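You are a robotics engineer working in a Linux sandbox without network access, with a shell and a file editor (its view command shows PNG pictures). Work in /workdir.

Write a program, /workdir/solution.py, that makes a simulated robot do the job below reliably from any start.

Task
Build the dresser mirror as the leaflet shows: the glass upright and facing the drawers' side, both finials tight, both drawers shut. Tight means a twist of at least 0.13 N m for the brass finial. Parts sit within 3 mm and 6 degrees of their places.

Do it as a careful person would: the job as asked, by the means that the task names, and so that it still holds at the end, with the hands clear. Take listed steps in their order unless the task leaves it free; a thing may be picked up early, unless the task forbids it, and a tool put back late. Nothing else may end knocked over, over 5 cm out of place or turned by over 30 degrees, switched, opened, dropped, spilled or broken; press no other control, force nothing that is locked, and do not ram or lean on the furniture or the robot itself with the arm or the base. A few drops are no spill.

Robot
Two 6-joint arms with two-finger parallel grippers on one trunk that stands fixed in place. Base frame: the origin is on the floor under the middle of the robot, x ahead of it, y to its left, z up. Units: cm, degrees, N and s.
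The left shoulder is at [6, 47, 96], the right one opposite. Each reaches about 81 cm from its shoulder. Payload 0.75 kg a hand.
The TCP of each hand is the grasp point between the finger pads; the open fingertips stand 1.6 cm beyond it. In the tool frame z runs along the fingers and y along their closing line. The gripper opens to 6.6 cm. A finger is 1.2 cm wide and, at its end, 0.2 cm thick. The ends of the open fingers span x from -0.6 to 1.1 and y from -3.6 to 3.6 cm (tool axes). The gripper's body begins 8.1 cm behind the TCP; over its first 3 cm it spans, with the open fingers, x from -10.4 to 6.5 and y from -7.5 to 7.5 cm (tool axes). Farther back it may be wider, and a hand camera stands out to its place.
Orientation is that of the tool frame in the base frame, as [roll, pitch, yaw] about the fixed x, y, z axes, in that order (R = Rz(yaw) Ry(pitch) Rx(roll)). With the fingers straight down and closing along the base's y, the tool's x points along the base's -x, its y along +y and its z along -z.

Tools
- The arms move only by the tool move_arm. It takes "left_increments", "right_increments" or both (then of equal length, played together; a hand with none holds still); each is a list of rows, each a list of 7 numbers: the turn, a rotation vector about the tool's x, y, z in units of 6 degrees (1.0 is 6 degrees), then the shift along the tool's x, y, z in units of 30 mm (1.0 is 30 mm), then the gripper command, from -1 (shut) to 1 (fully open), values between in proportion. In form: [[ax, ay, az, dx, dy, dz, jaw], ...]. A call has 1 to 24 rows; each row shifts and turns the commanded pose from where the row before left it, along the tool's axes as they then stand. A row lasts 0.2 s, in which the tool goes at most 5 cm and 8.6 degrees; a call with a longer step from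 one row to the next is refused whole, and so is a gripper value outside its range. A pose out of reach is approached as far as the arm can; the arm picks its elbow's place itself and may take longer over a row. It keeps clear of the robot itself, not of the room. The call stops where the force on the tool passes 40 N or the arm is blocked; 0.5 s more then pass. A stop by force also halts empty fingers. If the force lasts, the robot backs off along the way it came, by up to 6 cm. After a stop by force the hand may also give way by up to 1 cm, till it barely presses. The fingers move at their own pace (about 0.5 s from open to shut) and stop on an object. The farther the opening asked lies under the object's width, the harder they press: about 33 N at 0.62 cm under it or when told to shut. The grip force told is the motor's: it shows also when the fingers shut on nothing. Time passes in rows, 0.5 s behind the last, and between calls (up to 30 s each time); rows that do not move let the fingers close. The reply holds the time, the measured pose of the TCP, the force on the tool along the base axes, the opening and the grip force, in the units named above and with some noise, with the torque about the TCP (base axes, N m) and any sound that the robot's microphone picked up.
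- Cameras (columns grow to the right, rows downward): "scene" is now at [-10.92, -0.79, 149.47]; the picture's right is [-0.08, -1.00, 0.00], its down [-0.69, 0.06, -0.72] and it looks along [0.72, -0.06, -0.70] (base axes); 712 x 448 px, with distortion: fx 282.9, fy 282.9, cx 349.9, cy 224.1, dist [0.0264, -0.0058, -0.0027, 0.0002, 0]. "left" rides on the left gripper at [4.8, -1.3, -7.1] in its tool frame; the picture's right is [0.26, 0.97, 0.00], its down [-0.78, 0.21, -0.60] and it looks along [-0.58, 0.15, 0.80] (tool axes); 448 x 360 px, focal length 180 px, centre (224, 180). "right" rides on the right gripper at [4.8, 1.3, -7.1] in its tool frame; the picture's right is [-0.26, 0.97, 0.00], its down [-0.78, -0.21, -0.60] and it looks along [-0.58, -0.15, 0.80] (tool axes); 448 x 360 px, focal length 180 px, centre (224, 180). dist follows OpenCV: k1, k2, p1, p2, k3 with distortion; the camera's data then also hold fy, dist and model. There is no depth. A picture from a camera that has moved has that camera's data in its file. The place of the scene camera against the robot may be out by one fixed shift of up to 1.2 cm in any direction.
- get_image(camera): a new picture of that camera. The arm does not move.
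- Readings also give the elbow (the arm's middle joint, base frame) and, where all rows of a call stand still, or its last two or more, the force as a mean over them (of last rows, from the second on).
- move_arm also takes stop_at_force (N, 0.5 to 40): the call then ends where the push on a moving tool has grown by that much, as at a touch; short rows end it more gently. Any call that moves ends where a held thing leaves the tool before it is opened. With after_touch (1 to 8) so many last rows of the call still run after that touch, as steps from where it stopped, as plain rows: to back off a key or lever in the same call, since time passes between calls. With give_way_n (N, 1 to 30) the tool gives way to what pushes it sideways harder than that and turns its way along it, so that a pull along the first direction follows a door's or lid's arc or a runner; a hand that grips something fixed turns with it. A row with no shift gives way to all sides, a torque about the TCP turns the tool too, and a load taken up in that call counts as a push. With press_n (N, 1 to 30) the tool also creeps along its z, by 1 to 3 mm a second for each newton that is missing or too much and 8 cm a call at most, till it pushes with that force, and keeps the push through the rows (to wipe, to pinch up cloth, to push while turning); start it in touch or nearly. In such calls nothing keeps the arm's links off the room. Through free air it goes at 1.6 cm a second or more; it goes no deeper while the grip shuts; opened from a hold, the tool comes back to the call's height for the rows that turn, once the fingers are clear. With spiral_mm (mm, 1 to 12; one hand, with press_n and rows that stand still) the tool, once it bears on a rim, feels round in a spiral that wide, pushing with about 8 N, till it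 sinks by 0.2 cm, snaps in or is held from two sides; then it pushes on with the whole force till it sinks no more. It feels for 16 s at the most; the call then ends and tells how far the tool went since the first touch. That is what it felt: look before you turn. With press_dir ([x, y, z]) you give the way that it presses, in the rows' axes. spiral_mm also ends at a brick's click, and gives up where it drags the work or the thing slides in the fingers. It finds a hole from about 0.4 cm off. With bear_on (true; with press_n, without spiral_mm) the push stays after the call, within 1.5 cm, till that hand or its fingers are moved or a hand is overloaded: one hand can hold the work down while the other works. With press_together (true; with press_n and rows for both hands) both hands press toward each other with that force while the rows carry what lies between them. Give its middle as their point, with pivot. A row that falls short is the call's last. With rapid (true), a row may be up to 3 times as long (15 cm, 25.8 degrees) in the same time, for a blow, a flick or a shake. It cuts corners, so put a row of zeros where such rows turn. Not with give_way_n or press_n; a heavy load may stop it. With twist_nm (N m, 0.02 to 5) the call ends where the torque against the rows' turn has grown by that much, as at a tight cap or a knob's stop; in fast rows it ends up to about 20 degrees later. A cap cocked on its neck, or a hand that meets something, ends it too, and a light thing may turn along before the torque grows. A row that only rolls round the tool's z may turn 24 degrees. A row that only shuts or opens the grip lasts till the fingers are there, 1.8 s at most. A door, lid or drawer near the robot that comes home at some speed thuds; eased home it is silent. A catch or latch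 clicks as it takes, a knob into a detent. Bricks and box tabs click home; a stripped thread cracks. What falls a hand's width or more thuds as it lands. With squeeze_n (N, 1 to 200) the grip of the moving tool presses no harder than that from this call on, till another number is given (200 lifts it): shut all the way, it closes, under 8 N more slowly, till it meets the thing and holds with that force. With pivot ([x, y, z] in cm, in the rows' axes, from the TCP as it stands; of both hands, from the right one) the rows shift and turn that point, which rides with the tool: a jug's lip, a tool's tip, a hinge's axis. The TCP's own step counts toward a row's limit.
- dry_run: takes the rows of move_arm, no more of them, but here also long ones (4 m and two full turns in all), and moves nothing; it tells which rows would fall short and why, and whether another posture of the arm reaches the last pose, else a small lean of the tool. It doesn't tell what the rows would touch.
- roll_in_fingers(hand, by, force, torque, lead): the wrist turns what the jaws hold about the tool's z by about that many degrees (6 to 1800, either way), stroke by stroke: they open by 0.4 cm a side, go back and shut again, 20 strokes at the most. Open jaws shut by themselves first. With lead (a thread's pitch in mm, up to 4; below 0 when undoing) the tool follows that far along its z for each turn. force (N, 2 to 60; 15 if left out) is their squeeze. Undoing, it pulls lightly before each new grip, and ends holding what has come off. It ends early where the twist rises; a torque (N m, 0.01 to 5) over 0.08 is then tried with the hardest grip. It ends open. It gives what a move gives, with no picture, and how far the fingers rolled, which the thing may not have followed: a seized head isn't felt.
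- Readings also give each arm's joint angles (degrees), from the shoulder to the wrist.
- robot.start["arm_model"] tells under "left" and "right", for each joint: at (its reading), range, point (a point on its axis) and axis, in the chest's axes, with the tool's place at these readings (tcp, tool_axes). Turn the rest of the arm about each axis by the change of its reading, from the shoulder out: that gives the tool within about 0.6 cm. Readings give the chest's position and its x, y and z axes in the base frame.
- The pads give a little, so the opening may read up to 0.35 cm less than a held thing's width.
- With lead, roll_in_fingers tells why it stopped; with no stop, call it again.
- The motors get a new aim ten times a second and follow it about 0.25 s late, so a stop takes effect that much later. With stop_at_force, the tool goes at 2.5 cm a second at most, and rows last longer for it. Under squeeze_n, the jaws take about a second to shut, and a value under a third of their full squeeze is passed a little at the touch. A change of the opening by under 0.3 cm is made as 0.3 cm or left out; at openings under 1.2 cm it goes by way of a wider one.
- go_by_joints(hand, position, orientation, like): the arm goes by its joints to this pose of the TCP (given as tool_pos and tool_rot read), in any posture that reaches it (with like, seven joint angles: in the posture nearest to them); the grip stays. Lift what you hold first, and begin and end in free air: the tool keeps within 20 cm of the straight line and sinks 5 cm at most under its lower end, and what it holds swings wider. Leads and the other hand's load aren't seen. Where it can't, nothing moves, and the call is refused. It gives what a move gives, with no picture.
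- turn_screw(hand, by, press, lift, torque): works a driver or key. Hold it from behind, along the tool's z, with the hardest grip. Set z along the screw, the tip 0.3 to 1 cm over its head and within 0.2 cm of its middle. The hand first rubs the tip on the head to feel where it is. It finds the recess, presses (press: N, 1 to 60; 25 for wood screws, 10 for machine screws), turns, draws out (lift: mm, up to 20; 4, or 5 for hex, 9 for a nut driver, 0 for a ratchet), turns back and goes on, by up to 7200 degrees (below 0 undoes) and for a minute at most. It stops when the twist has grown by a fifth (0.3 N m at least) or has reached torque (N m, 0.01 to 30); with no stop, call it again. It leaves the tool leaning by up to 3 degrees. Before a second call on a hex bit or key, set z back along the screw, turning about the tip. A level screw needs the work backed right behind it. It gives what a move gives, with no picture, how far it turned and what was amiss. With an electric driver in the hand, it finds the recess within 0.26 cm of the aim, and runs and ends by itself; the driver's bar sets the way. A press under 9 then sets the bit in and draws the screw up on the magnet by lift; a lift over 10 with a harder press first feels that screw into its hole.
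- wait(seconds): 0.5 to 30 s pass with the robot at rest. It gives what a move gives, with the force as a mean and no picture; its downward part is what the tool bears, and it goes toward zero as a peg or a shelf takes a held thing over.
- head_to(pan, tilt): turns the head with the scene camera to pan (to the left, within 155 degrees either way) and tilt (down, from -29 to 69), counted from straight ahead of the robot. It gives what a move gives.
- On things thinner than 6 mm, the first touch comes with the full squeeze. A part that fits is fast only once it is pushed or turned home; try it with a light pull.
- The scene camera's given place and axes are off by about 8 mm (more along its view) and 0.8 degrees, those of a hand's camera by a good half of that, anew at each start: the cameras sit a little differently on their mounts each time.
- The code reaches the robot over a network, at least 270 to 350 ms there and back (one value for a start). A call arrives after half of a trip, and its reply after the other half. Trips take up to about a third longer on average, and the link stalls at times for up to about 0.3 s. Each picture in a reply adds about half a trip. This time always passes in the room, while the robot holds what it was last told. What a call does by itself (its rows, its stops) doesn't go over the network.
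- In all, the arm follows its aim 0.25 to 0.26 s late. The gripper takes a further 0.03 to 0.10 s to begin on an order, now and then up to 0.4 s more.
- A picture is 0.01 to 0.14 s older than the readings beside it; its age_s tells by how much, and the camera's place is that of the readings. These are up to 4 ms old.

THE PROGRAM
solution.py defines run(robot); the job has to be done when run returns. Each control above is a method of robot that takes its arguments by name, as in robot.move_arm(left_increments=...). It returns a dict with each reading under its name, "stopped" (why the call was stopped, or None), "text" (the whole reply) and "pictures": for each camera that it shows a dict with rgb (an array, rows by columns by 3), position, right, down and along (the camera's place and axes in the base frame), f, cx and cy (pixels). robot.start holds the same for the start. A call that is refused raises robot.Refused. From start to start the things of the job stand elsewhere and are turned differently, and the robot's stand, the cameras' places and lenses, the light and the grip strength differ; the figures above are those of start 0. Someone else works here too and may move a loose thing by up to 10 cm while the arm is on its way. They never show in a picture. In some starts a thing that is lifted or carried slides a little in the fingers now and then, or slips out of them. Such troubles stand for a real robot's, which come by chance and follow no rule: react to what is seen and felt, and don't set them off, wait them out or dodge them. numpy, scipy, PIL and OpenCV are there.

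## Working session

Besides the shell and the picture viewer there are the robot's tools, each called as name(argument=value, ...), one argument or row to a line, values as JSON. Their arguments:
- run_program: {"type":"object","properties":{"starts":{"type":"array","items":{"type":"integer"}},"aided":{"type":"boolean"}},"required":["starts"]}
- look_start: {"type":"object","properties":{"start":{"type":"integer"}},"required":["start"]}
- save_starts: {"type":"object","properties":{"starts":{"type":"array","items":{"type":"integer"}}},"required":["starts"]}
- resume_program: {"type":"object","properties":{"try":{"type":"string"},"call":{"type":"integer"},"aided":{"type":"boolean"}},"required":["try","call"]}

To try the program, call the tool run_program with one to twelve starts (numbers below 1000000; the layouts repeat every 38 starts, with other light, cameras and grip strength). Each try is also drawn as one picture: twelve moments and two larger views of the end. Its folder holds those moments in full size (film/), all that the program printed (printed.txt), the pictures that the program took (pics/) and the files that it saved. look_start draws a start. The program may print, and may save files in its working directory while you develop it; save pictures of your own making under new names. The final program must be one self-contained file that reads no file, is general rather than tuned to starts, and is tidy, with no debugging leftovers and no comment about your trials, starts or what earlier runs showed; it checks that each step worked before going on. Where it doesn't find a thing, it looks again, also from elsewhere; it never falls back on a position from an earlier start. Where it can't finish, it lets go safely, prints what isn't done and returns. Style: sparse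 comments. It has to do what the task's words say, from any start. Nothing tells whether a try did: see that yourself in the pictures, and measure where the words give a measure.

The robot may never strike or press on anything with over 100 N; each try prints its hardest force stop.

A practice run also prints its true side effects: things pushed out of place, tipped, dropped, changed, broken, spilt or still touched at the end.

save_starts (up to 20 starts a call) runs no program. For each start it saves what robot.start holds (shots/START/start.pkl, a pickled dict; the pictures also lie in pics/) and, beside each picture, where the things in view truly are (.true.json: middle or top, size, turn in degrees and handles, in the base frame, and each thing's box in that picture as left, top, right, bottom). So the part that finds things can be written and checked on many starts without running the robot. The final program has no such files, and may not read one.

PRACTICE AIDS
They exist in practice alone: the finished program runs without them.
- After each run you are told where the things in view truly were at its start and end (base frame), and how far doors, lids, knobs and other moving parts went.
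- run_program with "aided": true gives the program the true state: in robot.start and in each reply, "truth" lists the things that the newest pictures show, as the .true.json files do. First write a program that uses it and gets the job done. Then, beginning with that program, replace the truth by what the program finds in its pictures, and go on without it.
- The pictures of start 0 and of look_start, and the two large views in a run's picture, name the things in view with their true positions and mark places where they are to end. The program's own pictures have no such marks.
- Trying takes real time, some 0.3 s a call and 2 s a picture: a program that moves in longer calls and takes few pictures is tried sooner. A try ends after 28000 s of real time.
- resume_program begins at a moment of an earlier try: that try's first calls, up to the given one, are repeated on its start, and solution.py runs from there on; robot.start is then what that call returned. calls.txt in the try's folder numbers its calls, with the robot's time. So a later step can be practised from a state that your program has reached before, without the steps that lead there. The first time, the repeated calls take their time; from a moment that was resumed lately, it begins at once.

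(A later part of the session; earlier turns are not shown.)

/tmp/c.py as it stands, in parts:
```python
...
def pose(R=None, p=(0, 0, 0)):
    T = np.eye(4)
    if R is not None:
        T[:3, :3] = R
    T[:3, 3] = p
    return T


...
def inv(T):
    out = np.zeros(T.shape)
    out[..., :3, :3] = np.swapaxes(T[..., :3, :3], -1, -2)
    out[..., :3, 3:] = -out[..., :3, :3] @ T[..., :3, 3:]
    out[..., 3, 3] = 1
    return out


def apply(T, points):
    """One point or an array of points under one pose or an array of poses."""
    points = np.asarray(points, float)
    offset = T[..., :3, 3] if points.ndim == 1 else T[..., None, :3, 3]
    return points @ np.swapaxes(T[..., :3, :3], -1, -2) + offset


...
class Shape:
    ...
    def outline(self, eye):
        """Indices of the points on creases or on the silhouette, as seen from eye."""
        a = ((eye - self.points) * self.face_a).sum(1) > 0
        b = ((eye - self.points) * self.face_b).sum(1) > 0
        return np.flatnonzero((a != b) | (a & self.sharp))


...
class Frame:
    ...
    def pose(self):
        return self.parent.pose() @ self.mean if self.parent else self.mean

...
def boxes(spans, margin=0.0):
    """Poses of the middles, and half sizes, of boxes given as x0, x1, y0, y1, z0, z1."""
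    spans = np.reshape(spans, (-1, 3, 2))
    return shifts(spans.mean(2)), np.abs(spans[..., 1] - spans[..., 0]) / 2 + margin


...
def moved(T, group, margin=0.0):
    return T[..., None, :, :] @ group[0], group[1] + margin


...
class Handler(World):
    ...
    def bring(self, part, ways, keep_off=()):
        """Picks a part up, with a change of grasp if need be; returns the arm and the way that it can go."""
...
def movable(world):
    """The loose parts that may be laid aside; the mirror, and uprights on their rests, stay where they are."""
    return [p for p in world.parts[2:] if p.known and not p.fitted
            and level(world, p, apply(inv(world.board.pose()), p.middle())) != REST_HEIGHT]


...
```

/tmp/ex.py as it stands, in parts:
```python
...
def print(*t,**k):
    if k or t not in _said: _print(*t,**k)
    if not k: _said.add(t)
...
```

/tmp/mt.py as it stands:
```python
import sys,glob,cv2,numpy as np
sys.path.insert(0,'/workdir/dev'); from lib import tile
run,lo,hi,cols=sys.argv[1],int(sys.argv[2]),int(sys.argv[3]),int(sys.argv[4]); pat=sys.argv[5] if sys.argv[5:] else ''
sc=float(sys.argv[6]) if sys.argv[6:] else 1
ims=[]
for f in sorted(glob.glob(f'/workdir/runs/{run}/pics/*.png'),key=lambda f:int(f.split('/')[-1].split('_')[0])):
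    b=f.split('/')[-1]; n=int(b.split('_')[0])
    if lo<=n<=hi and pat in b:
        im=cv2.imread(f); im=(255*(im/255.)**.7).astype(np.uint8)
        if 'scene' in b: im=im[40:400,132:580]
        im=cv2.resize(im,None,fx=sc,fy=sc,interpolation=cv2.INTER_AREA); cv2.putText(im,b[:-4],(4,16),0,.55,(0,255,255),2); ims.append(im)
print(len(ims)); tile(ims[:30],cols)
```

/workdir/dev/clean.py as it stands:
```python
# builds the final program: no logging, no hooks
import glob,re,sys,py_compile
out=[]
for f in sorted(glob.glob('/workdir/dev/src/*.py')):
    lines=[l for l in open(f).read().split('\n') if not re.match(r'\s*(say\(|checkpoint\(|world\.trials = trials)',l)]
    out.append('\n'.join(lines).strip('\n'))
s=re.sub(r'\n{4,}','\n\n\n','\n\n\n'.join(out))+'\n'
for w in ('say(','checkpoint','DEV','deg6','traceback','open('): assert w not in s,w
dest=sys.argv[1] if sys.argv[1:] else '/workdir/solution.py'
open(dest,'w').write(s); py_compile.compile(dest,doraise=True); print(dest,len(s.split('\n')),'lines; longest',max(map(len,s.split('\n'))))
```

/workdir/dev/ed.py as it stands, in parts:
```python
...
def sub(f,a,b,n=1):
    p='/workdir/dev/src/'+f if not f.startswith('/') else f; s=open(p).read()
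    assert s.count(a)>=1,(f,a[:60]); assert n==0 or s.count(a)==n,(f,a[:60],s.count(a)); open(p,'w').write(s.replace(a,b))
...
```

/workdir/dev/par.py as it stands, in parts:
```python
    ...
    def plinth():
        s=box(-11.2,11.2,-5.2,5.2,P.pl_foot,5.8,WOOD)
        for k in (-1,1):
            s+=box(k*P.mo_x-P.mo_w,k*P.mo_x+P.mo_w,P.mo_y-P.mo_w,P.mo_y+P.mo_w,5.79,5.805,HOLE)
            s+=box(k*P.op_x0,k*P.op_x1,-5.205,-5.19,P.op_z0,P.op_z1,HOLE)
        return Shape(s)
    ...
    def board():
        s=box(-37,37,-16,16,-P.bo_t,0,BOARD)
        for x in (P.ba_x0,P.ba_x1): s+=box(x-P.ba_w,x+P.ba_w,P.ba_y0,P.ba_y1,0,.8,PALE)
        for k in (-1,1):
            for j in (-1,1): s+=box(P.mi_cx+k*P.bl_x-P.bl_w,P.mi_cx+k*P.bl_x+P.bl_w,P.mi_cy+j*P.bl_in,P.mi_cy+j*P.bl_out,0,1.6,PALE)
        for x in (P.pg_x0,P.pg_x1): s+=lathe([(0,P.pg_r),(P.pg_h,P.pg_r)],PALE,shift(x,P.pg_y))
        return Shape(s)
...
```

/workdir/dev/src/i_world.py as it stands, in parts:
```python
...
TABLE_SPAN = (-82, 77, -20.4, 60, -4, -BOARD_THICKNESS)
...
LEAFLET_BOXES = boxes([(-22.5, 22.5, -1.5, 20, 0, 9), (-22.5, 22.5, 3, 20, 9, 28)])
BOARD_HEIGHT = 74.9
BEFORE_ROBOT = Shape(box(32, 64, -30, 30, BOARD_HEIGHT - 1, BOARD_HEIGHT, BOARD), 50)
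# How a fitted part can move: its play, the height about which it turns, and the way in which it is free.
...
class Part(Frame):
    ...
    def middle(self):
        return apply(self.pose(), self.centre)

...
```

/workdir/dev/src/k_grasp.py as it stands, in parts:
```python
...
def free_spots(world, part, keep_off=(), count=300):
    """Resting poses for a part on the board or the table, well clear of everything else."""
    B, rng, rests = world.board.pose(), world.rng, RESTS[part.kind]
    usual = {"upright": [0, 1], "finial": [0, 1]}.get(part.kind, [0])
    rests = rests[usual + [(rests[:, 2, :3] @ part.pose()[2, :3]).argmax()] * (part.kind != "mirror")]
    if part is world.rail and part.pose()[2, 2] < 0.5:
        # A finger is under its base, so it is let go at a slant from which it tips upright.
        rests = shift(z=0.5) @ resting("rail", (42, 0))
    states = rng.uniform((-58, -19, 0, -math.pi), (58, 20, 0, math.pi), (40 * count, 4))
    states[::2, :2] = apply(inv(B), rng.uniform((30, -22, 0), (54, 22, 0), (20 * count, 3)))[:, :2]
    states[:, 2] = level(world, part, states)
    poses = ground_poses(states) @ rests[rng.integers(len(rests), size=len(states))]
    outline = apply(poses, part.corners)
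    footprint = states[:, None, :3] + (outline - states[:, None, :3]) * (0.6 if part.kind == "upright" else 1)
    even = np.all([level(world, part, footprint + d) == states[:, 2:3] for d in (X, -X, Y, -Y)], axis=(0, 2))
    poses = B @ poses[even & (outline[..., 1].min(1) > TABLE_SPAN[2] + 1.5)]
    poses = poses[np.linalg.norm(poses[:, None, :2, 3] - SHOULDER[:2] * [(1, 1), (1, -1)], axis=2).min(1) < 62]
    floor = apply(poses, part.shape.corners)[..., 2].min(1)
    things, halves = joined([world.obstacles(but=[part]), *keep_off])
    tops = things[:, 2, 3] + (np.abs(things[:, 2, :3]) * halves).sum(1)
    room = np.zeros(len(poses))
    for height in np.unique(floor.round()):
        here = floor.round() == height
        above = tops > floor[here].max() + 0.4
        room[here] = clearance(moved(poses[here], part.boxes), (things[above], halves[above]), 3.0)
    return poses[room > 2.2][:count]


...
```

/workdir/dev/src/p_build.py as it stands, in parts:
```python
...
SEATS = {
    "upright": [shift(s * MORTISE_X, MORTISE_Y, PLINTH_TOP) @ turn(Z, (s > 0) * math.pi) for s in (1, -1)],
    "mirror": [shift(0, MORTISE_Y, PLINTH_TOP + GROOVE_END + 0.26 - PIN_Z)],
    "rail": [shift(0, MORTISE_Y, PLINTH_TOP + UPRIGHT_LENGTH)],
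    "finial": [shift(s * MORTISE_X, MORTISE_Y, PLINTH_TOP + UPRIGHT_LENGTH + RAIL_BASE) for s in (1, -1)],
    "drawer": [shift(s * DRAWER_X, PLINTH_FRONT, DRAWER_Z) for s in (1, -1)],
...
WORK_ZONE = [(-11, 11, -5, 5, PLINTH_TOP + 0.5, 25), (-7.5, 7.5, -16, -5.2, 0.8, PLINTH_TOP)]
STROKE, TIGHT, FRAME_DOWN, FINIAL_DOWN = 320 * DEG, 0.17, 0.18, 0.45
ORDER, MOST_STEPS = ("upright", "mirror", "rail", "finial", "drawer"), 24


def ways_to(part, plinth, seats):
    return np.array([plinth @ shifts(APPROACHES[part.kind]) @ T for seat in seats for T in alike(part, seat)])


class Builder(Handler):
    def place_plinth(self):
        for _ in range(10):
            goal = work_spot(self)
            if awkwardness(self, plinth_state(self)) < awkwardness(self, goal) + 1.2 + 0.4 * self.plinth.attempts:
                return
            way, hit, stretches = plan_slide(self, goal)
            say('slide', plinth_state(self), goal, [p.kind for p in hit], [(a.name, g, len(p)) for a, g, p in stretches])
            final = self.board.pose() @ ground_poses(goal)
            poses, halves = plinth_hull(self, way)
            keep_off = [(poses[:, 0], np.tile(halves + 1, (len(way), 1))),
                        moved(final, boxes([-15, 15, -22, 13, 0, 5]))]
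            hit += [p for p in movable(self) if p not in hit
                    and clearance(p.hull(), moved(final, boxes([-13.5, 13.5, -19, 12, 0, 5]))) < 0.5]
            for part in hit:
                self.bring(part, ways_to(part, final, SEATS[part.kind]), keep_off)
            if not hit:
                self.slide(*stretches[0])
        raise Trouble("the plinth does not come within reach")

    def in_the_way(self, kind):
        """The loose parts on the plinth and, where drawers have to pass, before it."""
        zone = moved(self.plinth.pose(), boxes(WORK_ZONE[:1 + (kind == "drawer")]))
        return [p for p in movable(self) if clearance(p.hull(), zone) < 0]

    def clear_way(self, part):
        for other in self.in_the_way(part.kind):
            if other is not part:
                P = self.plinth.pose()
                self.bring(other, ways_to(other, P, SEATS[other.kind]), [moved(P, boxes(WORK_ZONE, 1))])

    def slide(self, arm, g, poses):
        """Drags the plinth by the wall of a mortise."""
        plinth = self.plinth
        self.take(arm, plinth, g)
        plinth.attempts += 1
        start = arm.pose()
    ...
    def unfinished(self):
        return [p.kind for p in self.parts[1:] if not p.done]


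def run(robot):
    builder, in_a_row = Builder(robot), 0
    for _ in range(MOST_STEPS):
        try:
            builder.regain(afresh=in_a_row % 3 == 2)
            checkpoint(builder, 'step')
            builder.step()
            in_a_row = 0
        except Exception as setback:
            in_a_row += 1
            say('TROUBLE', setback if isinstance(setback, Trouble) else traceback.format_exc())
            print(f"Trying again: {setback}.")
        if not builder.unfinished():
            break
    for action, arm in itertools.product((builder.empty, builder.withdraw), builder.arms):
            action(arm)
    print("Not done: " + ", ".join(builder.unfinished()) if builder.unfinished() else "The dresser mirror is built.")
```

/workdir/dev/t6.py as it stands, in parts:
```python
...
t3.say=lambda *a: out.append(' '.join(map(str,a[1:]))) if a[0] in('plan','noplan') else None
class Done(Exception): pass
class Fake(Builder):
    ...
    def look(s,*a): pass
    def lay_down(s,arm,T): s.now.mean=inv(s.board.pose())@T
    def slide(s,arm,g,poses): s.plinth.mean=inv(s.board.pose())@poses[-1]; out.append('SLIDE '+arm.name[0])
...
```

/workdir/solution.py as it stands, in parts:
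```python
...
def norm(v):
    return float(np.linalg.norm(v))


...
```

View /tmp/m.png

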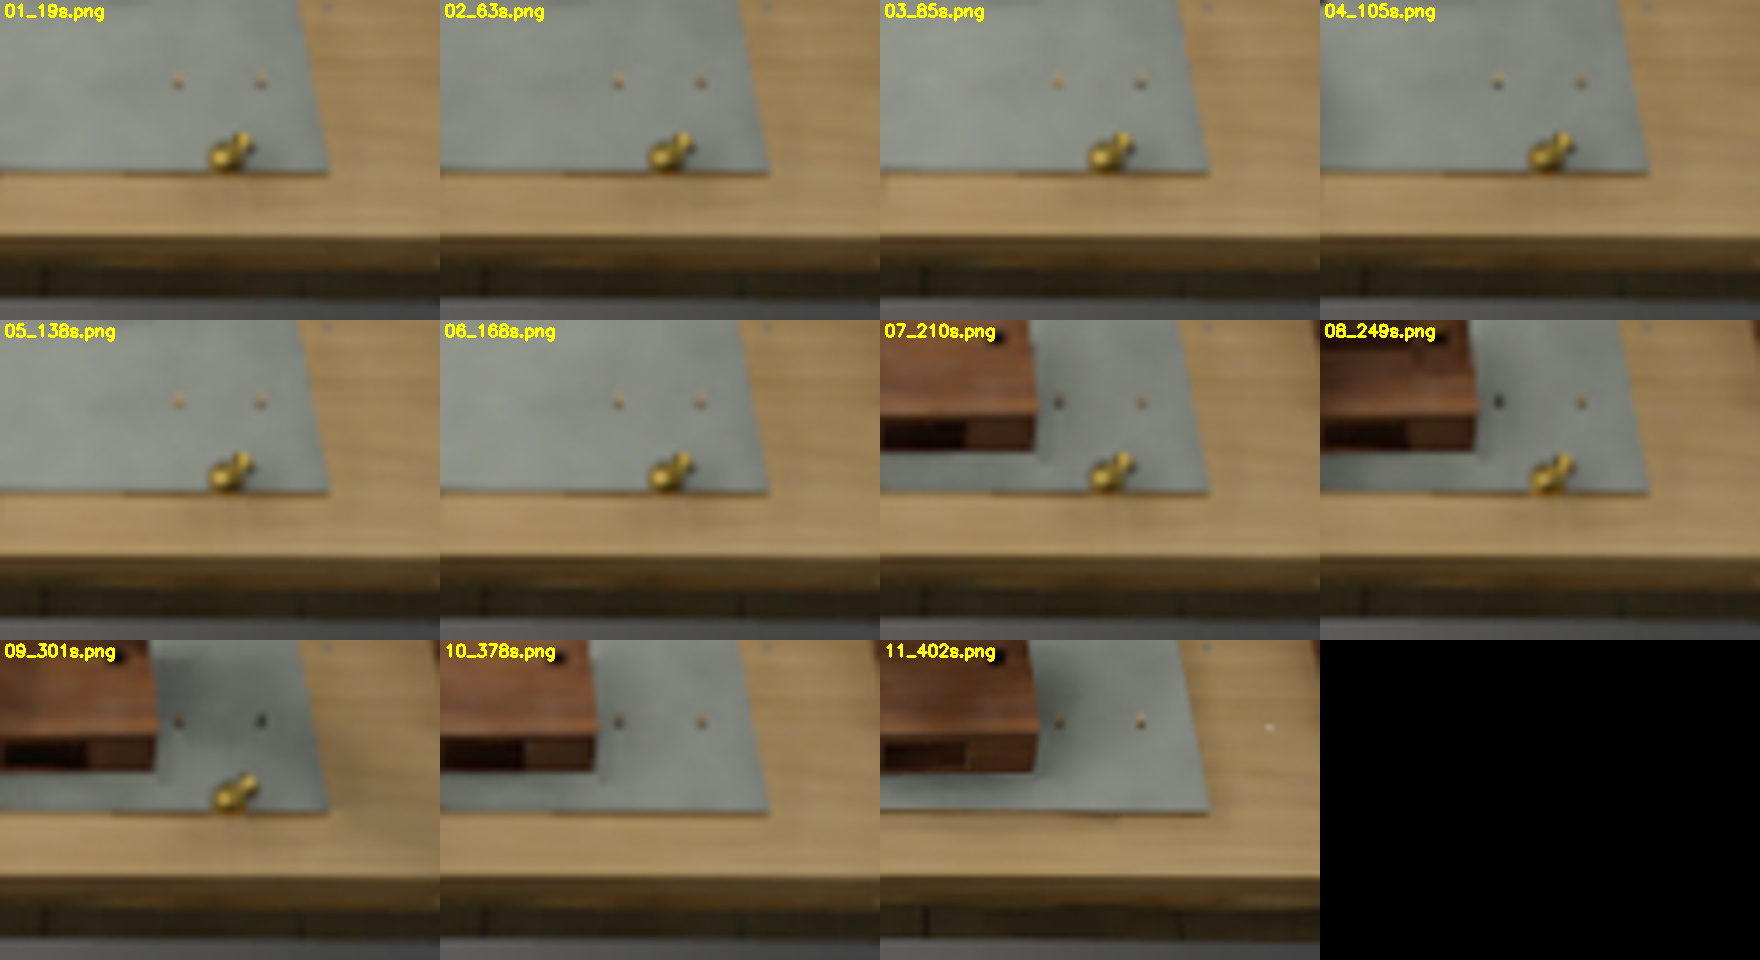

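```bash
cd /workdir/dev; cp -r src /tmp/src_039; python3 - <<'E'
import sys; sys.path.insert(0,'/workdir/dev')
from ed import *
sub('p_build.py','''                self.bring(part, ways_to(part, final, SEATS[part.kind]), keep_off)
            if not hit:
''','''                self.bring(part, ways_to(part, final, SEATS[part.kind]), keep_off)
            self.secure(final, keep_off)
            if not hit:
''')
sub('p_build.py','''    def in_the_way(self, kind):''','''    def secure(self, plinth, keep_off):
        """Lays finials farther back that a jolt could roll over the board's front edge."""
        for part in movable(self):
            if part.kind == "finial" and part.attempts < 2 and apply(inv(self.board.pose()), part.middle())[1] < BRINK:
                part.attempts += 1
                self.bring(part, ways_to(part, plinth, SEATS[part.kind]), keep_off)

    def in_the_way(self, kind):''')
sub('p_build.py','''        for other in self.in_the_way(part.kind):
            if other is not part:
                P = self.plinth.pose()
                self.bring(other, ways_to(other, P, SEATS[other.kind]), [moved(P, boxes(WORK_ZONE, 1))])
''','''        P = self.plinth.pose()
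        keep_off = [moved(P, boxes(WORK_ZONE, 1))]
        for other in self.in_the_way(part.kind):
            if other is not part:
                self.bring(other, ways_to(other, P, SEATS[other.kind]), keep_off)
        if part.kind != "finial":
            self.secure(P, keep_off)
''')
sub('p_build.py','''ORDER, MOST_STEPS = ("upright", "mirror", "rail", "finial", "drawer"), 24
''','''ORDER, MOST_STEPS, MOST_SETBACKS_IN_A_ROW = ("upright", "mirror", "rail", "finial", "drawer"), 28, 10
''')
sub('p_build.py','''        if not builder.unfinished():
            break''','''        if not builder.unfinished() or in_a_row == MOST_SETBACKS_IN_A_ROW:
            break''')
sub('k_grasp.py','''    poses = B @ poses[even & (outline[..., 1].min(1) > TABLE_SPAN[2] + 1.5)]
''','''    poses = B @ poses[even & (outline[..., 1].min(1) > 1.5 + (BRINK if part.kind == "finial" else TABLE_SPAN[2]))]
''')
sub('i_world.py','''BOARD_HEIGHT = 74.9
''','''BOARD_HEIGHT, BRINK = 74.9, -15.0
''')
E
sed -i 's/^class Done/import lib; angle_between=lib.angle_between\nclass Done/; s/    def lay_down(s,arm,T): /    def lay_down(s,arm,T,in_hand=None): /' /tmp/t6.py
(OMP_NUM_THREADS=1 timeout 500 python3 /tmp/t6.py 34 2 7 13 16 21 26 27 5 0 1 3 4 6 8 9 10 11 12 > /tmp/a.txt 2>&1 & OMP_NUM_THREADS=1 timeout 500 python3 /tmp/t6.py 14 15 17 18 19 20 22 23 24 25 28 29 30 31 32 33 35 36 37 > /tmp/b.txt 2>&1; wait); cat /tmp/a.txt /tmp/b.txt | grep -v ^import | sed 's/| up .*| rail [^|]*//; s/| drawer [LR] [0-9]* [0-9.]* t[0-9.]* | drawer.*\( [0-9]*s\)/\1/' | cut -c1-260
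```

```text
34 9 OK drawer L 0 5.3 t0.7 > | finial L 10 5.8 t0.6 > | rail R 9 5.3 t1.3 > | finial R 10 5.4 t0.2 > | SLIDE l | finial L 10 0.6 t0.6 lean0 | finial R 10 0.6 t0.6 lean0  17s
2 9 OK drawer L 5 5.3 t0.7 > | rail R 1 4.0 t0.0 > | finial R 11 5.8 t0.6 > | finial R 10 5.8 t0.6 > | SLIDE l | finial R 10 0.6 t0.6 lean0 | finial R 9 1.7 t0.7 lean0  14s
7 9 OK rail R 1 4.0 t0.0 > | drawer L 2 5.3 t0.7 > | finial R 10 5.4 t0.2 > | finial L 10 5.8 t0.6 > | SLIDE l | finial L 10 0.6 t0.6 lean0 | finial R 10 0.6 t0.6 lean0  13s
13 9 OK drawer R 0 5.3 t0.7 > | finial R 11 5.8 t0.6 > | SLIDE r | finial R 10 0.6 t0.6 lean0 | finial R 11 0.9 t0.6 lean0  11s
16 9 OK rail L 9 4.0 t0.0 > | drawer R 0 5.3 t0.7 > | finial R 11 5.8 t0.6 > | SLIDE l | finial R 10 0.6 t0.6 lean0 | finial R 7 1.5 t0.7 lean0  10s
21 9 OK drawer L 5 5.3 t0.7 > | finial R 4 4.9 t0.9 > | SLIDE r | finial R 10 0.6 t0.6 lean0 | finial R 3 0.0 t0.0 lean0  15s
26 9 OK drawer R 0 5.3 t0.7 > | finial R 11 5.9 t0.7 > | finial L 7 5.1 t0.7 > | SLIDE l | finial R 11 0.6 t0.6 lean0 | finial L 2 0.0 t0.0 lean0  13s
27 9 OK drawer L 31 5.3 t0.7 > | finial R 10 5.4 t0.2 > | SLIDE r | finial R 10 0.6 t0.6 lean0 | finial R 10 1.6 t0.6 lean0  9s
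5 9 OK drawer L 32 5.3 t0.7 > | finial L 4 5.0 t0.8 > | finial R 4 4.8 t0.8 > | SLIDE l | finial R 2 0.0 t0.0 lean0 | finial L 2 0.0 t0.0 lean0  12s
0 9 OK finial L 5 4.9 t0.9 > | finial R 11 5.8 t0.6 > | drawer R 0 5.3 t0.7 > | SLIDE l | SLIDE r | finial L 2 0.0 t0.0 lean0 | finial R 10 0.6 t0.6 lean0  13s
1 9 OK drawer R 0 5.3 t0.7 > | SLIDE l | finial R 10 0.6 t0.6 lean0 | finial R 7 1.5 t0.7 lean0  5s
3 9 OK finial L 11 5.9 t0.7 > | SLIDE l | SLIDE r | finial R 10 0.6 t0.6 lean0 | finial L 11 0.6 t0.6 lean0  7s
4 9 OK drawer L 0 5.3 t0.7 > | finial R 23 6.5 t2.2 > | SLIDE r | finial R 10 0.6 t0.6 lean0 | finial R 5 0.9 t0.0 lean0  16s
6 9 OK drawer R 0 5.3 t0.7 > | finial R 4 4.8 t0.8 > | SLIDE l | finial R 2 0.0 t0.0 lean0 | finial R 9 1.7 t0.7 lean0  9s
8 9 OK drawer R 0 5.3 t0.7 > | finial R 10 5.9 t0.7 > | SLIDE l | finial R 11 0.6 t0.6 lean0 | finial R 10 1.9 t0.6 lean0  11s
9 9 OK drawer R 0 5.3 t0.7 > | SLIDE l | finial R 11 0.6 t0.6 lean0 | finial R 8 1.8 t0.8 lean0  7s
10 9 OK drawer R 0 5.3 t0.7 > | finial L 26 6.7 t1.7 > | finial R 4 5.0 t1.0 > | SLIDE l | finial R 2 0.0 t0.0 lean0 | finial L 10 0.6 t0.6 lean0  13s
11 9 OK drawer R 0 5.3 t0.7 > | finial L 11 5.8 t0.6 > | rail R 11 5.5 t1.5 > | SLIDE l | finial R 11 0.6 t0.6 lean0 | finial L 11 0.6 t0.6 lean0  11s
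12 9 OK rail R 12 5.3 t1.3 > | drawer R 0 5.3 t0.7 > | SLIDE l | finial R 25 1.7 t1.7 lean0 | finial R 7 1.6 t0.7 lean0  7s
14 9 OK finial L 4 5.6 t0.8 > | rail R 10 5.3 t1.3 > | SLIDE l | finial R 11 0.6 t0.6 lean0 | finial L 2 0.0 t0.0 lean0  8s
15 9 OK rail R 9 4.0 t0.0 > | finial L 10 5.8 t0.6 > | SLIDE l | finial R 10 0.6 t0.6 lean0 | finial L 10 0.6 t0.6 lean0  7s
17 9 OK drawer R 2 5.4 t0.7 > | finial L 10 5.8 t0.6 > | SLIDE l | finial R 10 1.3 t1.3 lean0 | finial L 10 0.6 t0.6 lean0  9s
18 9 OK drawer R 29 5.3 t0.7 > | finial R 11 5.8 t0.6 > | SLIDE l | finial R 11 0.8 t0.8 lean0 | finial R 4 1.5 t0.8 lean0  9s
19 9 OK rail R 1 4.3 t0.3 > | drawer R 0 5.3 t0.7 > | finial R 10 5.8 t0.6 > | SLIDE r | finial R 11 0.6 t0.6 lean0 | finial R 7 1.6 t0.7 lean0  10s
20 9 OK drawer L 0 5.3 t0.7 > | finial R 10 5.8 t0.6 > | SLIDE l | finial R 10 0.6 t0.6 lean0 | finial R 9 1.7 t0.7 lean0  10s
22 9 OK drawer R 0 5.3 t0.7 > | finial R 4 5.6 t0.8 > | SLIDE r | finial R 27 2.0 t2.0 lean0 | finial R 5 0.9 t0.0 lean0  10s
23 9 OK rail R 13 5.3 t1.3 > | drawer R 0 5.3 t0.7 > | finial L 14 5.8 t0.5 > | SLIDE l | finial R 10 0.6 t0.6 lean0 | finial L 10 0.6 t0.6 lean0  10s
24 9 OK drawer R 29 5.3 t0.7 > | finial L 4 4.8 t0.8 > | SLIDE l | finial R 10 0.6 t0.6 lean0 | finial L 2 0.0 t0.0 lean0  10s
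25 9 OK rail L 9 4.0 t0.0 > | drawer R 0 5.3 t0.7 > | finial R 5 4.8 t0.8 > | SLIDE l | finial R 2 0.0 t0.0 lean0 | finial R 282 17.6 t11.8 > | finial R 7 1.5 t0.7 lean0  27s
28 9 OK drawer R 0 5.3 t0.7 > | finial R 10 5.8 t0.6 > | finial R 9 6.0 t0.7 > | rail R 11 5.3 t1.3 > | SLIDE l | finial R 11 0.6 t0.6 lean0 | finial R 7 1.5 t0.7 lean0  14s
29 9 OK finial L 11 5.8 t0.6 > | finial R 10 5.8 t0.6 > | drawer R 0 5.3 t0.7 > | SLIDE r | finial L 11 0.6 t0.6 lean0 | finial R 10 0.6 t0.6 lean0  13s
30 9 OK drawer L 0 5.3 t0.7 > | finial R 10 5.8 t0.6 > | rail R 1 4.0 t0.0 > | SLIDE l | finial R 10 0.8 t0.8 lean0 | finial R 10 1.9 t0.6 lean0  33s
31 9 OK rail R 1 4.0 t0.0 > | drawer L 0 5.3 t0.7 > | finial L 4 5.2 t1.2 > | SLIDE l | finial R 10 0.6 t0.6 lean0 | finial L 2 0.0 t0.0 lean0  13s
32 9 OK rail R 9 4.0 t0.0 > | drawer L 0 5.3 t0.7 > | SLIDE l | finial R 10 0.6 t0.6 lean0 | finial R 7 1.5 t0.7 lean0  6s
33 9 OK drawer L 0 5.3 t0.7 > | finial L 7 5.3 t0.9 > | rail R 11 5.3 t1.3 > | SLIDE l | finial R 9 0.7 t0.7 lean0 | finial L 2 0.0 t0.0 lean0  13s
35 9 OK drawer L 3 5.3 t0.7 > | finial R 14 5.9 t0.6 > | SLIDE r | finial R 11 1.3 t1.3 lean0 | finial R 11 0.7 t0.6 lean0  10s
36 9 OK drawer L 1 5.3 t0.7 > | finial R 4 4.8 t0.8 > | rail R 10 5.3 t1.3 > | SLIDE l | finial R 10 0.6 t0.6 lean0 | finial R 4 0.6 t0.0 lean0  13s
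37 9 OK drawer L 5 5.3 t0.7 > | SLIDE l | finial R 10 0.6 t0.6 lean0 | finial R 4 1.4 t0.8 lean0  7s
```

```bash
cd /workdir/dev; python3 clean.py; cp ../solution.py solution_042.py
```

```text
/workdir/solution.py 2641 lines; longest 120
```

run_program(
  starts=[148,114,116,117,118,119,121,127,130,135,140,141],
  aided=false,
)

```text
start 148: the program ran to its end; ended at 1385 s after 567 calls; force stops 0; side effects: none; picture: runs/042_start148/film.png
truly, at the start (base frame, cm): mirror plinth middle [52.0, 15.0, 77.8], turned -90.0 degrees; mirror upright middle [36.5, 39.4, 76.8], turned -57.0 degrees; trinket drawer middle [66.4, 20.1, 76.3], turned 119.0 degrees; mirror upright middle [42.5, 39.4, 76.8], turned -57.0 degrees; trinket drawer middle [31.1, 15.3, 76.7], turned 166.0 degrees; framed mirror middle [58.5, -10.0, 82.0], turned -90.0 degrees; crest rail middle [49.5, -10.0, 76.7], turned -90.0 degrees; brass finial middle [34.3, 6.3, 76.1], turned -8.0 degrees; brass finial middle [31.3, -14.8, 76.1], turned 42.0 degrees; mirror project board middle [47.0, 15.0, 75.2], turned -90.0 degrees
truly, at the end (base frame, cm): mirror plinth middle [38.2, 0.7, 77.8], turned -90.0 degrees; mirror upright middle [39.4, 9.5, 89.1], turned -92.0 degrees; trinket drawer middle [36.3, 4.3, 78.1], turned -90.0 degrees; mirror upright middle [39.5, -8.0, 89.2], turned 89.0 degrees; trinket drawer middle [36.3, -2.8, 78.1], turned -90.0 degrees; framed mirror middle [39.5, 0.8, 89.4], turned -89.0 degrees; crest rail middle [39.5, 0.8, 99.0], turned 91.0 degrees; brass finial middle [39.4, 9.5, 100.2], turned 46.0 degrees; brass finial middle [39.5, -7.9, 100.3], turned -119.0 degrees
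The dresser mirror is built.

start 114: the program ran to its end; ended at 1613 s after 664 calls; force stops 0; side effects: none; picture: runs/042_start114/film.png
truly, at the start (base frame, cm): mirror plinth middle [55.0, 8.6, 77.8], turned 160.0 degrees; mirror upright middle [42.4, 29.5, 76.8], turned -64.0 degrees; trinket drawer middle [60.7, 24.9, 76.7], turned -80.0 degrees; mirror upright middle [48.4, 29.5, 76.8], turned -64.0 degrees; trinket drawer middle [48.7, -16.1, 76.7], turned 92.0 degrees; framed mirror middle [64.7, -19.8, 82.0], turned -90.0 degrees; crest rail middle [59.3, -26.6, 76.7], turned 91.0 degrees; brass finial middle [39.4, 9.2, 76.1], turned 47.0 degrees; brass finial middle [46.8, -8.9, 76.1], turned -115.0 degrees; mirror project board middle [53.1, 5.1, 75.2], turned -90.0 degrees
truly, at the end (base frame, cm): mirror plinth middle [42.5, -0.3, 77.8], turned -93.0 degrees; mirror upright middle [44.1, 8.4, 89.2], turned -94.0 degrees; trinket drawer middle [40.4, -3.7, 78.1], turned -93.0 degrees; mirror upright middle [43.3, -9.1, 89.1], turned 86.0 degrees; trinket drawer middle [40.7, 3.3, 78.1], turned -93.0 degrees; framed mirror middle [43.7, -0.4, 89.4], turned -92.0 degrees; crest rail middle [43.7, -0.4, 99.0], turned 88.0 degrees; brass finial middle [44.1, 8.3, 100.3], turned 70.0 degrees; brass finial middle [43.3, -9.1, 100.2], turned -109.0 degrees
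Trying again: the finial does not go into its place.
The dresser mirror is built.

start 116: the program ran to its end; ended at 1230 s after 533 calls; force stops 0; side effects: none; picture: runs/042_start116/film.png
truly, at the start (base frame, cm): mirror plinth middle [52.0, 5.0, 77.8], turned -90.0 degrees; mirror upright middle [36.5, 29.4, 76.8], turned -57.0 degrees; trinket drawer middle [58.9, 27.2, 76.7], turned -121.0 degrees; mirror upright middle [42.5, 29.4, 76.8], turned -57.0 degrees; trinket drawer middle [34.3, -2.2, 76.7], turned 60.0 degrees; framed mirror middle [58.5, -20.0, 82.0], turned -90.0 degrees; crest rail middle [47.9, -18.6, 76.7], turned 89.0 degrees; brass finial middle [31.9, -18.8, 76.1], turned 33.0 degrees; brass finial middle [32.4, -13.3, 76.1], turned -37.0 degrees; mirror project board middle [47.0, 5.0, 75.2], turned -90.0 degrees
truly, at the end (base frame, cm): mirror plinth middle [39.8, 1.1, 77.8], turned -85.0 degrees; mirror upright middle [41.8, -7.5, 89.1], turned 94.0 degrees; trinket drawer middle [37.5, 4.4, 78.1], turned -85.0 degrees; mirror upright middle [40.1, 9.9, 89.2], turned -87.0 degrees; trinket drawer middle [38.2, -2.6, 78.1], turned -85.0 degrees; framed mirror middle [41.0, 1.3, 89.4], turned -84.0 degrees; crest rail middle [40.8, 1.2, 99.0], turned 95.0 degrees; brass finial middle [40.1, 9.9, 100.2], turned -90.0 degrees; brass finial middle [41.8, -7.5, 100.2], turned -87.0 degrees
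Trying again: the rail is not where it was.
The dresser mirror is built.

start 117: the program ran to its end; ended at 4168 s after 1505 calls; force stops 0; side effects: none; picture: runs/042_start117/film.png
truly, at the start (base frame, cm): mirror plinth middle [57.2, 9.4, 77.8], turned -166.0 degrees; mirror upright middle [41.4, 29.5, 76.8], turned -45.0 degrees; trinket drawer middle [59.8, 28.2, 76.7], turned 58.0 degrees; mirror upright middle [47.4, 29.6, 76.8], turned -45.0 degrees; trinket drawer middle [38.2, -24.0, 76.7], turned -4.0 degrees; framed mirror middle [64.8, -19.4, 82.0], turned -88.0 degrees; crest rail middle [57.6, -10.3, 76.7], turned 74.0 degrees; brass finial middle [40.5, 6.9, 76.1], turned 105.0 degrees; brass finial middle [47.5, -22.2, 76.1], turned -29.0 degrees; mirror project board middle [52.6, 5.3, 75.2], turned -88.0 degrees
truly, at the end (base frame, cm): mirror plinth middle [41.3, -0.3, 77.8], turned -92.0 degrees; mirror upright middle [42.8, 8.4, 89.1], turned -94.0 degrees; trinket drawer middle [39.2, -3.7, 78.1], turned -92.0 degrees; mirror upright middle [42.2, -9.1, 89.2], turned 85.0 degrees; trinket drawer middle [39.5, 3.2, 78.1], turned -92.0 degrees; framed mirror middle [42.5, -0.4, 89.4], turned -92.0 degrees; crest rail middle [42.6, -0.3, 99.0], turned 88.0 degrees; brass finial middle [42.8, 8.4, 100.2], turned 49.0 degrees; brass finial middle [42.2, -9.1, 100.2], turned -96.0 degrees
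Trying again: the rail does not go into its place.
Trying again: the rail does not go into its place.
Trying again: the rail does not go into its place.
Trying again: the rail does not go into its place.
Trying again: the rail does not go into its place.
Trying again: the rail does not go into its place.
Trying again: the rail does not go into its place.
Trying again: the rail does not go into its place.
Trying again: the right arm cannot reach along its way.
The dresser mirror is built.

start 118: the program ran to its end; ended at 1217 s after 498 calls; force stops 0; side effects: none; picture: runs/042_start118/film.png
truly, at the start (base frame, cm): mirror plinth middle [52.1, -0.2, 77.8], turned -92.0 degrees; mirror upright middle [37.4, 24.7, 76.8], turned -54.0 degrees; trinket drawer middle [58.1, 24.8, 76.7], turned 105.0 degrees; mirror upright middle [43.4, 24.5, 76.8], turned -54.0 degrees; trinket drawer middle [35.4, 1.5, 76.7], turned -90.0 degrees; framed mirror middle [57.9, -25.4, 82.0], turned -92.0 degrees; crest rail middle [40.3, -22.7, 76.7], turned -172.0 degrees; brass finial middle [31.4, -30.6, 76.1], turned -2.0 degrees; brass finial middle [42.6, -10.2, 76.1], turned 88.0 degrees; mirror project board middle [47.1, -0.1, 75.2], turned -92.0 degrees
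truly, at the end (base frame, cm): mirror plinth middle [39.4, 0.3, 77.8], turned -92.0 degrees; mirror upright middle [40.9, 9.1, 89.2], turned -94.0 degrees; trinket drawer middle [37.6, 3.9, 78.1], turned -92.0 degrees; mirror upright middle [40.4, -8.5, 89.1], turned 87.0 degrees; trinket drawer middle [37.4, -3.1, 78.1], turned -92.0 degrees; framed mirror middle [40.6, 0.2, 89.4], turned -91.0 degrees; crest rail middle [40.5, 0.4, 99.0], turned 89.0 degrees; brass finial middle [40.4, -8.5, 100.2], turned -103.0 degrees; brass finial middle [40.9, 9.1, 100.2], turned 142.0 degrees
The dresser mirror is built.

start 119: the program ran to its end; ended at 1293 s after 529 calls; force stops 0; side effects: none; picture: runs/042_start119/film.png
truly, at the start (base frame, cm): mirror plinth middle [57.0, 10.0, 77.8], turned -90.0 degrees; mirror upright middle [41.5, 34.5, 76.8], turned -54.0 degrees; trinket drawer middle [61.9, 32.5, 76.7], turned 31.0 degrees; mirror upright middle [47.5, 34.5, 76.8], turned -54.0 degrees; trinket drawer middle [40.1, -5.2, 76.7], turned 74.0 degrees; framed mirror middle [63.5, -15.0, 82.0], turned -90.0 degrees; crest rail middle [57.2, -16.8, 76.7], turned 106.0 degrees; brass finial middle [37.0, 11.7, 76.1], turned 9.0 degrees; brass finial middle [37.3, -15.5, 76.1], turned -28.0 degrees; mirror project board middle [52.0, 10.0, 75.2], turned -90.0 degrees
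truly, at the end (base frame, cm): mirror plinth middle [40.2, -0.7, 77.8], turned -92.0 degrees; mirror upright middle [41.6, 8.1, 89.1], turned -94.0 degrees; trinket drawer middle [38.1, -4.1, 78.1], turned -92.0 degrees; mirror upright middle [41.1, -9.5, 89.1], turned 86.0 degrees; trinket drawer middle [38.3, 2.9, 78.1], turned -92.0 degrees; framed mirror middle [41.4, -0.6, 89.4], turned -91.0 degrees; crest rail middle [41.5, -0.8, 99.0], turned 88.0 degrees; brass finial middle [41.6, 8.1, 100.2], turned 28.0 degrees; brass finial middle [41.1, -9.5, 100.2], turned -96.0 degrees
The dresser mirror is built.

start 121: the program ran to its end; ended at 1378 s after 571 calls; force stops 0; side effects: none; picture: runs/042_start121/film.png
truly, at the start (base frame, cm): mirror plinth middle [50.3, 12.8, 77.8], turned -157.0 degrees; mirror upright middle [36.5, 39.4, 76.8], turned -70.0 degrees; trinket drawer middle [60.2, 34.3, 76.7], turned 152.0 degrees; mirror upright middle [42.5, 39.4, 76.8], turned -70.0 degrees; trinket drawer middle [37.8, -3.5, 76.7], turned -90.0 degrees; framed mirror middle [58.5, -10.0, 82.0], turned -90.0 degrees; crest rail middle [47.9, -18.8, 76.7], turned 104.0 degrees; brass finial middle [31.5, -9.9, 76.1], turned -53.0 degrees; brass finial middle [32.6, 2.8, 76.1], turned 62.0 degrees; mirror project board middle [47.0, 15.0, 75.2], turned -90.0 degrees
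truly, at the end (base frame, cm): mirror plinth middle [38.8, 1.5, 77.8], turned -91.0 degrees; mirror upright middle [40.2, 10.3, 89.1], turned -94.0 degrees; trinket drawer middle [36.8, -1.9, 78.1], turned -91.0 degrees; mirror upright middle [39.8, -7.3, 89.1], turned 87.0 degrees; trinket drawer middle [36.9, 5.1, 78.1], turned -91.0 degrees; framed mirror middle [40.0, 1.5, 89.4], turned -91.0 degrees; crest rail middle [40.0, 1.5, 99.0], turned 89.0 degrees; brass finial middle [39.8, -7.3, 100.2], turned 73.0 degrees; brass finial middle [40.2, 10.3, 100.2], turned 52.0 degrees
The dresser mirror is built.

start 127: the program ran to its end; ended at 1272 s after 523 calls; force stops 0; side effects: none; picture: runs/042_start127/film.png
truly, at the start (base frame, cm): mirror plinth middle [57.0, -5.0, 77.8], turned -90.0 degrees; mirror upright middle [41.5, 19.4, 76.8], turned -55.0 degrees; trinket drawer middle [63.7, 21.5, 76.7], turned 117.0 degrees; mirror upright middle [47.5, 19.4, 76.8], turned -55.0 degrees; trinket drawer middle [41.2, -20.6, 76.7], turned -108.0 degrees; framed mirror middle [63.5, -30.0, 82.0], turned -90.0 degrees; crest rail middle [54.5, -30.0, 76.7], turned -90.0 degrees; brass finial middle [40.4, -33.5, 76.1], turned -106.0 degrees; brass finial middle [36.9, -38.5, 76.1], turned -147.0 degrees; mirror project board middle [52.0, -5.0, 75.2], turned -90.0 degrees
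truly, at the end (base frame, cm): mirror plinth middle [40.5, -2.3, 77.8], turned -91.0 degrees; mirror upright middle [41.9, 6.4, 89.2], turned -93.0 degrees; trinket drawer middle [38.6, 1.2, 78.1], turned -91.0 degrees; mirror upright middle [41.6, -11.1, 89.1], turned 87.0 degrees; trinket drawer middle [38.5, -5.7, 78.1], turned -91.0 degrees; framed mirror middle [41.7, -2.4, 89.4], turned -91.0 degrees; crest rail middle [41.6, -2.4, 99.0], turned -91.0 degrees; brass finial middle [41.6, -11.1, 100.2], turned -106.0 degrees; brass finial middle [41.9, 6.4, 100.2], turned 165.0 degrees
Trying again: the drawer is not where it was.
The dresser mirror is built.

start 130: the program ran to its end; ended at 1395 s after 529 calls; force stops 0; side effects: none; picture: runs/042_start130/film.png
truly, at the start (base frame, cm): mirror plinth middle [51.9, 5.6, 77.8], turned -89.0 degrees; mirror upright middle [36.1, 29.8, 76.8], turned -53.0 degrees; trinket drawer middle [53.7, 28.4, 76.7], turned 29.0 degrees; mirror upright middle [42.1, 29.9, 76.8], turned -53.0 degrees; trinket drawer middle [34.2, -13.7, 76.7], turned -90.0 degrees; framed mirror middle [58.6, -19.4, 82.0], turned -89.0 degrees; crest rail middle [32.6, 4.4, 76.7], turned 111.0 degrees; brass finial middle [32.1, -21.0, 76.1], turned 3.0 degrees; brass finial middle [51.2, -27.2, 76.1], turned 52.0 degrees; mirror project board middle [46.9, 5.5, 75.2], turned -89.0 degrees
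truly, at the end (base frame, cm): mirror plinth middle [38.3, 0.7, 77.8], turned -88.0 degrees; mirror upright middle [39.2, 9.5, 89.1], turned -91.0 degrees; trinket drawer middle [36.5, -2.9, 78.1], turned -88.0 degrees; mirror upright middle [39.8, -8.1, 89.1], turned 90.0 degrees; trinket drawer middle [36.2, 4.2, 78.1], turned -88.0 degrees; framed mirror middle [39.5, 0.6, 89.4], turned -88.0 degrees; crest rail middle [39.5, 0.7, 99.0], turned -88.0 degrees; brass finial middle [39.2, 9.5, 100.2], turned -176.0 degrees; brass finial middle [39.8, -8.1, 100.2], turned -127.0 degrees
The dresser mirror is built.

start 135: the program ran to its end; ended at 1352 s after 533 calls; force stops 0; side effects: none; picture: runs/042_start135/film.png
truly, at the start (base frame, cm): mirror plinth middle [52.0, -5.0, 77.8], turned -90.0 degrees; mirror upright middle [36.5, 19.4, 76.8], turned -57.0 degrees; trinket drawer middle [53.2, 19.7, 76.7], turned 94.0 degrees; mirror upright middle [42.5, 19.4, 76.8], turned -57.0 degrees; trinket drawer middle [32.5, -1.7, 76.7], turned 85.0 degrees; framed mirror middle [58.5, -30.0, 82.0], turned -90.0 degrees; crest rail middle [48.7, -27.6, 76.7], turned -54.0 degrees; brass finial middle [34.4, -32.1, 76.1], turned 123.0 degrees; brass finial middle [31.6, -17.0, 76.1], turned 84.0 degrees; mirror project board middle [47.0, -5.0, 75.2], turned -90.0 degrees
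truly, at the end (base frame, cm): mirror plinth middle [38.2, -2.2, 77.8], turned -89.0 degrees; mirror upright middle [39.2, 6.6, 89.2], turned -91.0 degrees; trinket drawer middle [36.2, 1.3, 78.1], turned -89.0 degrees; mirror upright middle [39.7, -10.9, 89.1], turned 90.0 degrees; trinket drawer middle [36.4, -5.7, 78.1], turned -89.0 degrees; framed mirror middle [39.4, -2.1, 89.4], turned -88.0 degrees; crest rail middle [39.3, -2.1, 99.0], turned -88.0 degrees; brass finial middle [39.7, -10.9, 100.2], turned -123.0 degrees; brass finial middle [39.2, 6.6, 100.2], turned -151.0 degrees
Trying again: the finial is not where it was.
The dresser mirror is built.

start 140: the program ran to its end; ended at 1395 s after 569 calls; force stops 0; side effects: none; picture: runs/042_start140/film.png
truly, at the start (base frame, cm): mirror plinth middle [56.5, 14.8, 77.8], turned 88.0 degrees; mirror upright middle [42.0, 31.5, 76.8], turned -53.0 degrees; trinket drawer middle [63.9, 30.9, 76.7], turned -90.0 degrees; mirror upright middle [48.0, 31.4, 76.8], turned -53.0 degrees; trinket drawer middle [39.6, -13.8, 76.7], turned 87.0 degrees; framed mirror middle [63.6, -18.2, 82.0], turned -90.0 degrees; crest rail middle [54.6, -18.1, 76.7], turned -90.0 degrees; brass finial middle [43.1, -4.6, 76.1], turned -129.0 degrees; brass finial middle [36.7, -2.4, 76.1], turned -59.0 degrees; mirror project board middle [52.3, 6.9, 75.2], turned -90.0 degrees
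truly, at the end (base frame, cm): mirror plinth middle [40.6, 1.3, 77.8], turned -90.0 degrees; mirror upright middle [41.8, 10.1, 89.1], turned -92.0 degrees; trinket drawer middle [38.7, -2.3, 78.1], turned -90.0 degrees; mirror upright middle [41.9, -7.5, 89.1], turned 89.0 degrees; trinket drawer middle [38.6, 4.8, 78.1], turned -90.0 degrees; framed mirror middle [41.8, 1.2, 89.4], turned -89.0 degrees; crest rail middle [41.7, 1.3, 99.0], turned -90.0 degrees; brass finial middle [41.9, -7.5, 100.2], turned -103.0 degrees; brass finial middle [41.8, 10.1, 100.2], turned -172.0 degrees
Trying again: the right arm was stopped in row 6 (right hand): the held thing left the tool.
Trying again: the rail is not where it was.
Trying again: no grasp brings the drawer to its place.
Trying again: no grasp brings the drawer to its place.
The dresser mirror is built.

start 141: the program ran to its end; ended at 1307 s after 526 calls; force stops 0; side effects: none; picture: runs/042_start141/film.png
truly, at the start (base frame, cm): mirror plinth middle [52.7, -3.1, 77.8], turned -90.0 degrees; mirror upright middle [37.1, 21.3, 76.8], turned -58.0 degrees; trinket drawer middle [55.8, 20.3, 76.7], turned 75.0 degrees; mirror upright middle [43.1, 21.3, 76.8], turned -58.0 degrees; trinket drawer middle [35.7, -4.1, 76.7], turned 155.0 degrees; framed mirror middle [59.3, -28.0, 82.0], turned -90.0 degrees; crest rail middle [46.9, -27.4, 76.7], turned -29.0 degrees; brass finial middle [32.2, -15.0, 76.1], turned -41.0 degrees; brass finial middle [32.8, -26.9, 76.1], turned -13.0 degrees; mirror project board middle [47.7, -3.1, 75.2], turned -90.0 degrees
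truly, at the end (base frame, cm): mirror plinth middle [38.0, -1.6, 77.8], turned -90.0 degrees; mirror upright middle [39.3, 7.2, 89.1], turned -93.0 degrees; trinket drawer middle [36.1, -5.1, 78.1], turned -90.0 degrees; mirror upright middle [39.2, -10.3, 89.1], turned 88.0 degrees; trinket drawer middle [36.1, 2.0, 78.1], turned -90.0 degrees; framed mirror middle [39.2, -1.6, 89.4], turned -90.0 degrees; crest rail middle [39.1, -1.5, 99.0], turned 90.0 degrees; brass finial middle [39.2, -10.3, 100.2], turned -104.0 degrees; brass finial middle [39.3, 7.2, 100.2], turned -178.0 degrees
The dresser mirror is built.
```

```bash
cd /workdir; cmp solution.py dev/solution_042.py && cmp solution.py runs/042_start141/solution.py && echo same; python3 - <<'E'
import numpy as np
# plinth x,y,yaw; uprights; drawers; mirror x,y,z,yaw; rail; finials  (true end places from the reply)
R={148:[(38.2,.7,-90),[(39.4,9.5),(39.5,-8.0)],[(36.3,4.3),(36.3,-2.8)],(39.5,.8,-89),(39.5,.8),[(39.4,9.5),(39.5,-7.9)]],
114:[(42.5,-.3,-93),[(44.1,8.4),(43.3,-9.1)],[(40.4,-3.7),(40.7,3.3)],(43.7,-.4,-92),(43.7,-.4),[(44.1,8.3),(43.3,-9.1)]],
116:[(39.8,1.1,-85),[(41.8,-7.5),(40.1,9.9)],[(37.5,4.4),(38.2,-2.6)],(41.0,1.3,-84),(40.8,1.2),[(40.1,9.9),(41.8,-7.5)]],
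117:[(41.3,-.3,-92),[(42.8,8.4),(42.2,-9.1)],[(39.2,-3.7),(39.5,3.2)],(42.5,-.4,-92),(42.6,-.3),[(42.8,8.4),(42.2,-9.1)]],
118:[(39.4,.3,-92),[(40.9,9.1),(40.4,-8.5)],[(37.6,3.9),(37.4,-3.1)],(40.6,.2,-91),(40.5,.4),[(40.4,-8.5),(40.9,9.1)]],
119:[(40.2,-.7,-92),[(41.6,8.1),(41.1,-9.5)],[(38.1,-4.1),(38.3,2.9)],(41.4,-.6,-91),(41.5,-.8),[(41.6,8.1),(41.1,-9.5)]],
121:[(38.8,1.5,-91),[(40.2,10.3),(39.8,-7.3)],[(36.8,-1.9),(36.9,5.1)],(40.0,1.5,-91),(40.0,1.5),[(39.8,-7.3),(40.2,10.3)]],
127:[(40.5,-2.3,-91),[(41.9,6.4),(41.6,-11.1)],[(38.6,1.2),(38.5,-5.7)],(41.7,-2.4,-91),(41.6,-2.4),[(41.6,-11.1),(41.9,6.4)]],
130:[(38.3,.7,-88),[(39.2,9.5),(39.8,-8.1)],[(36.5,-2.9),(36.2,4.2)],(39.5,.6,-88),(39.5,.7),[(39.2,9.5),(39.8,-8.1)]],
135:[(38.2,-2.2,-89),[(39.2,6.6),(39.7,-10.9)],[(36.2,1.3),(36.4,-5.7)],(39.4,-2.1,-88),(39.3,-2.1),[(39.7,-10.9),(39.2,6.6)]],
140:[(40.6,1.3,-90),[(41.8,10.1),(41.9,-7.5)],[(38.7,-2.3),(38.6,4.8)],(41.8,1.2,-89),(41.7,1.3),[(41.9,-7.5),(41.8,10.1)]],
141:[(38.0,-1.6,-90),[(39.3,7.2),(39.2,-10.3)],[(36.1,-5.1),(36.1,2.0)],(39.2,-1.6,-90),(39.1,-1.5),[(39.2,-10.3),(39.3,7.2)]]}
for s,(p,u,d,m,r,f) in R.items():
    a=np.radians(p[2]); M=np.array([[np.cos(a),np.sin(a)],[-np.sin(a),np.cos(a)]])
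    def off(pts,x,y): return max(np.linalg.norm(np.abs(v:=M@(np.array(q[:2])-p[:2]))[0]*np.array([1,0])+(0,v[1])-(x,y)) for q in pts)*10
    print(s,'mm: upright %.1f drawer %.1f mirror %.1f rail %.1f finial %.1f'%(off(u,8.8,1.2),off(d,3.5,-1.95),off([m],0,1.2),off([r],0,1.2),off(f,8.8,1.2)),'mirror yaw',m[2]-p[2])
E
python3 /tmp/mt.py 042_start117 380 520 6 "" 0.6
```

```text
same
148 mm: upright 1.4 drawer 1.1 mirror 1.4 rail 1.4 finial 2.2 mirror yaw 1
114 mm: upright 0.8 drawer 0.4 mirror 0.4 rail 0.4 finial 1.4 mirror yaw 1
116 mm: upright 1.5 drawer 0.6 mirror 1.0 rail 2.0 finial 1.5 mirror yaw 1
117 mm: upright 0.5 drawer 0.7 mirror 0.6 rail 1.1 finial 0.5 mirror yaw 0
118 mm: upright 1.1 drawer 0.8 mirror 0.6 rail 1.7 finial 1.1 mirror yaw 1
119 mm: upright 1.2 drawer 0.8 mirror 1.4 rail 1.2 finial 1.2 mirror yaw 1
121 mm: upright 0.5 drawer 0.7 mirror 0.2 rail 0.2 finial 0.5 mirror yaw 0
127 mm: upright 0.9 drawer 0.7 mirror 0.8 rail 1.3 finial 0.9 mirror yaw 0
130 mm: upright 0.5 drawer 0.8 mirror 1.4 rail 0.4 finial 0.5 mirror yaw 0
135 mm: upright 1.7 drawer 0.9 mirror 0.8 rail 1.3 finial 1.7 mirror yaw 1
140 mm: upright 1.0 drawer 1.1 mirror 1.0 rail 1.0 finial 1.0 mirror yaw 1
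141 mm: upright 1.0 drawer 1.1 mirror 0.0 rail 1.4 finial 1.0 mirror yaw 0
55
```

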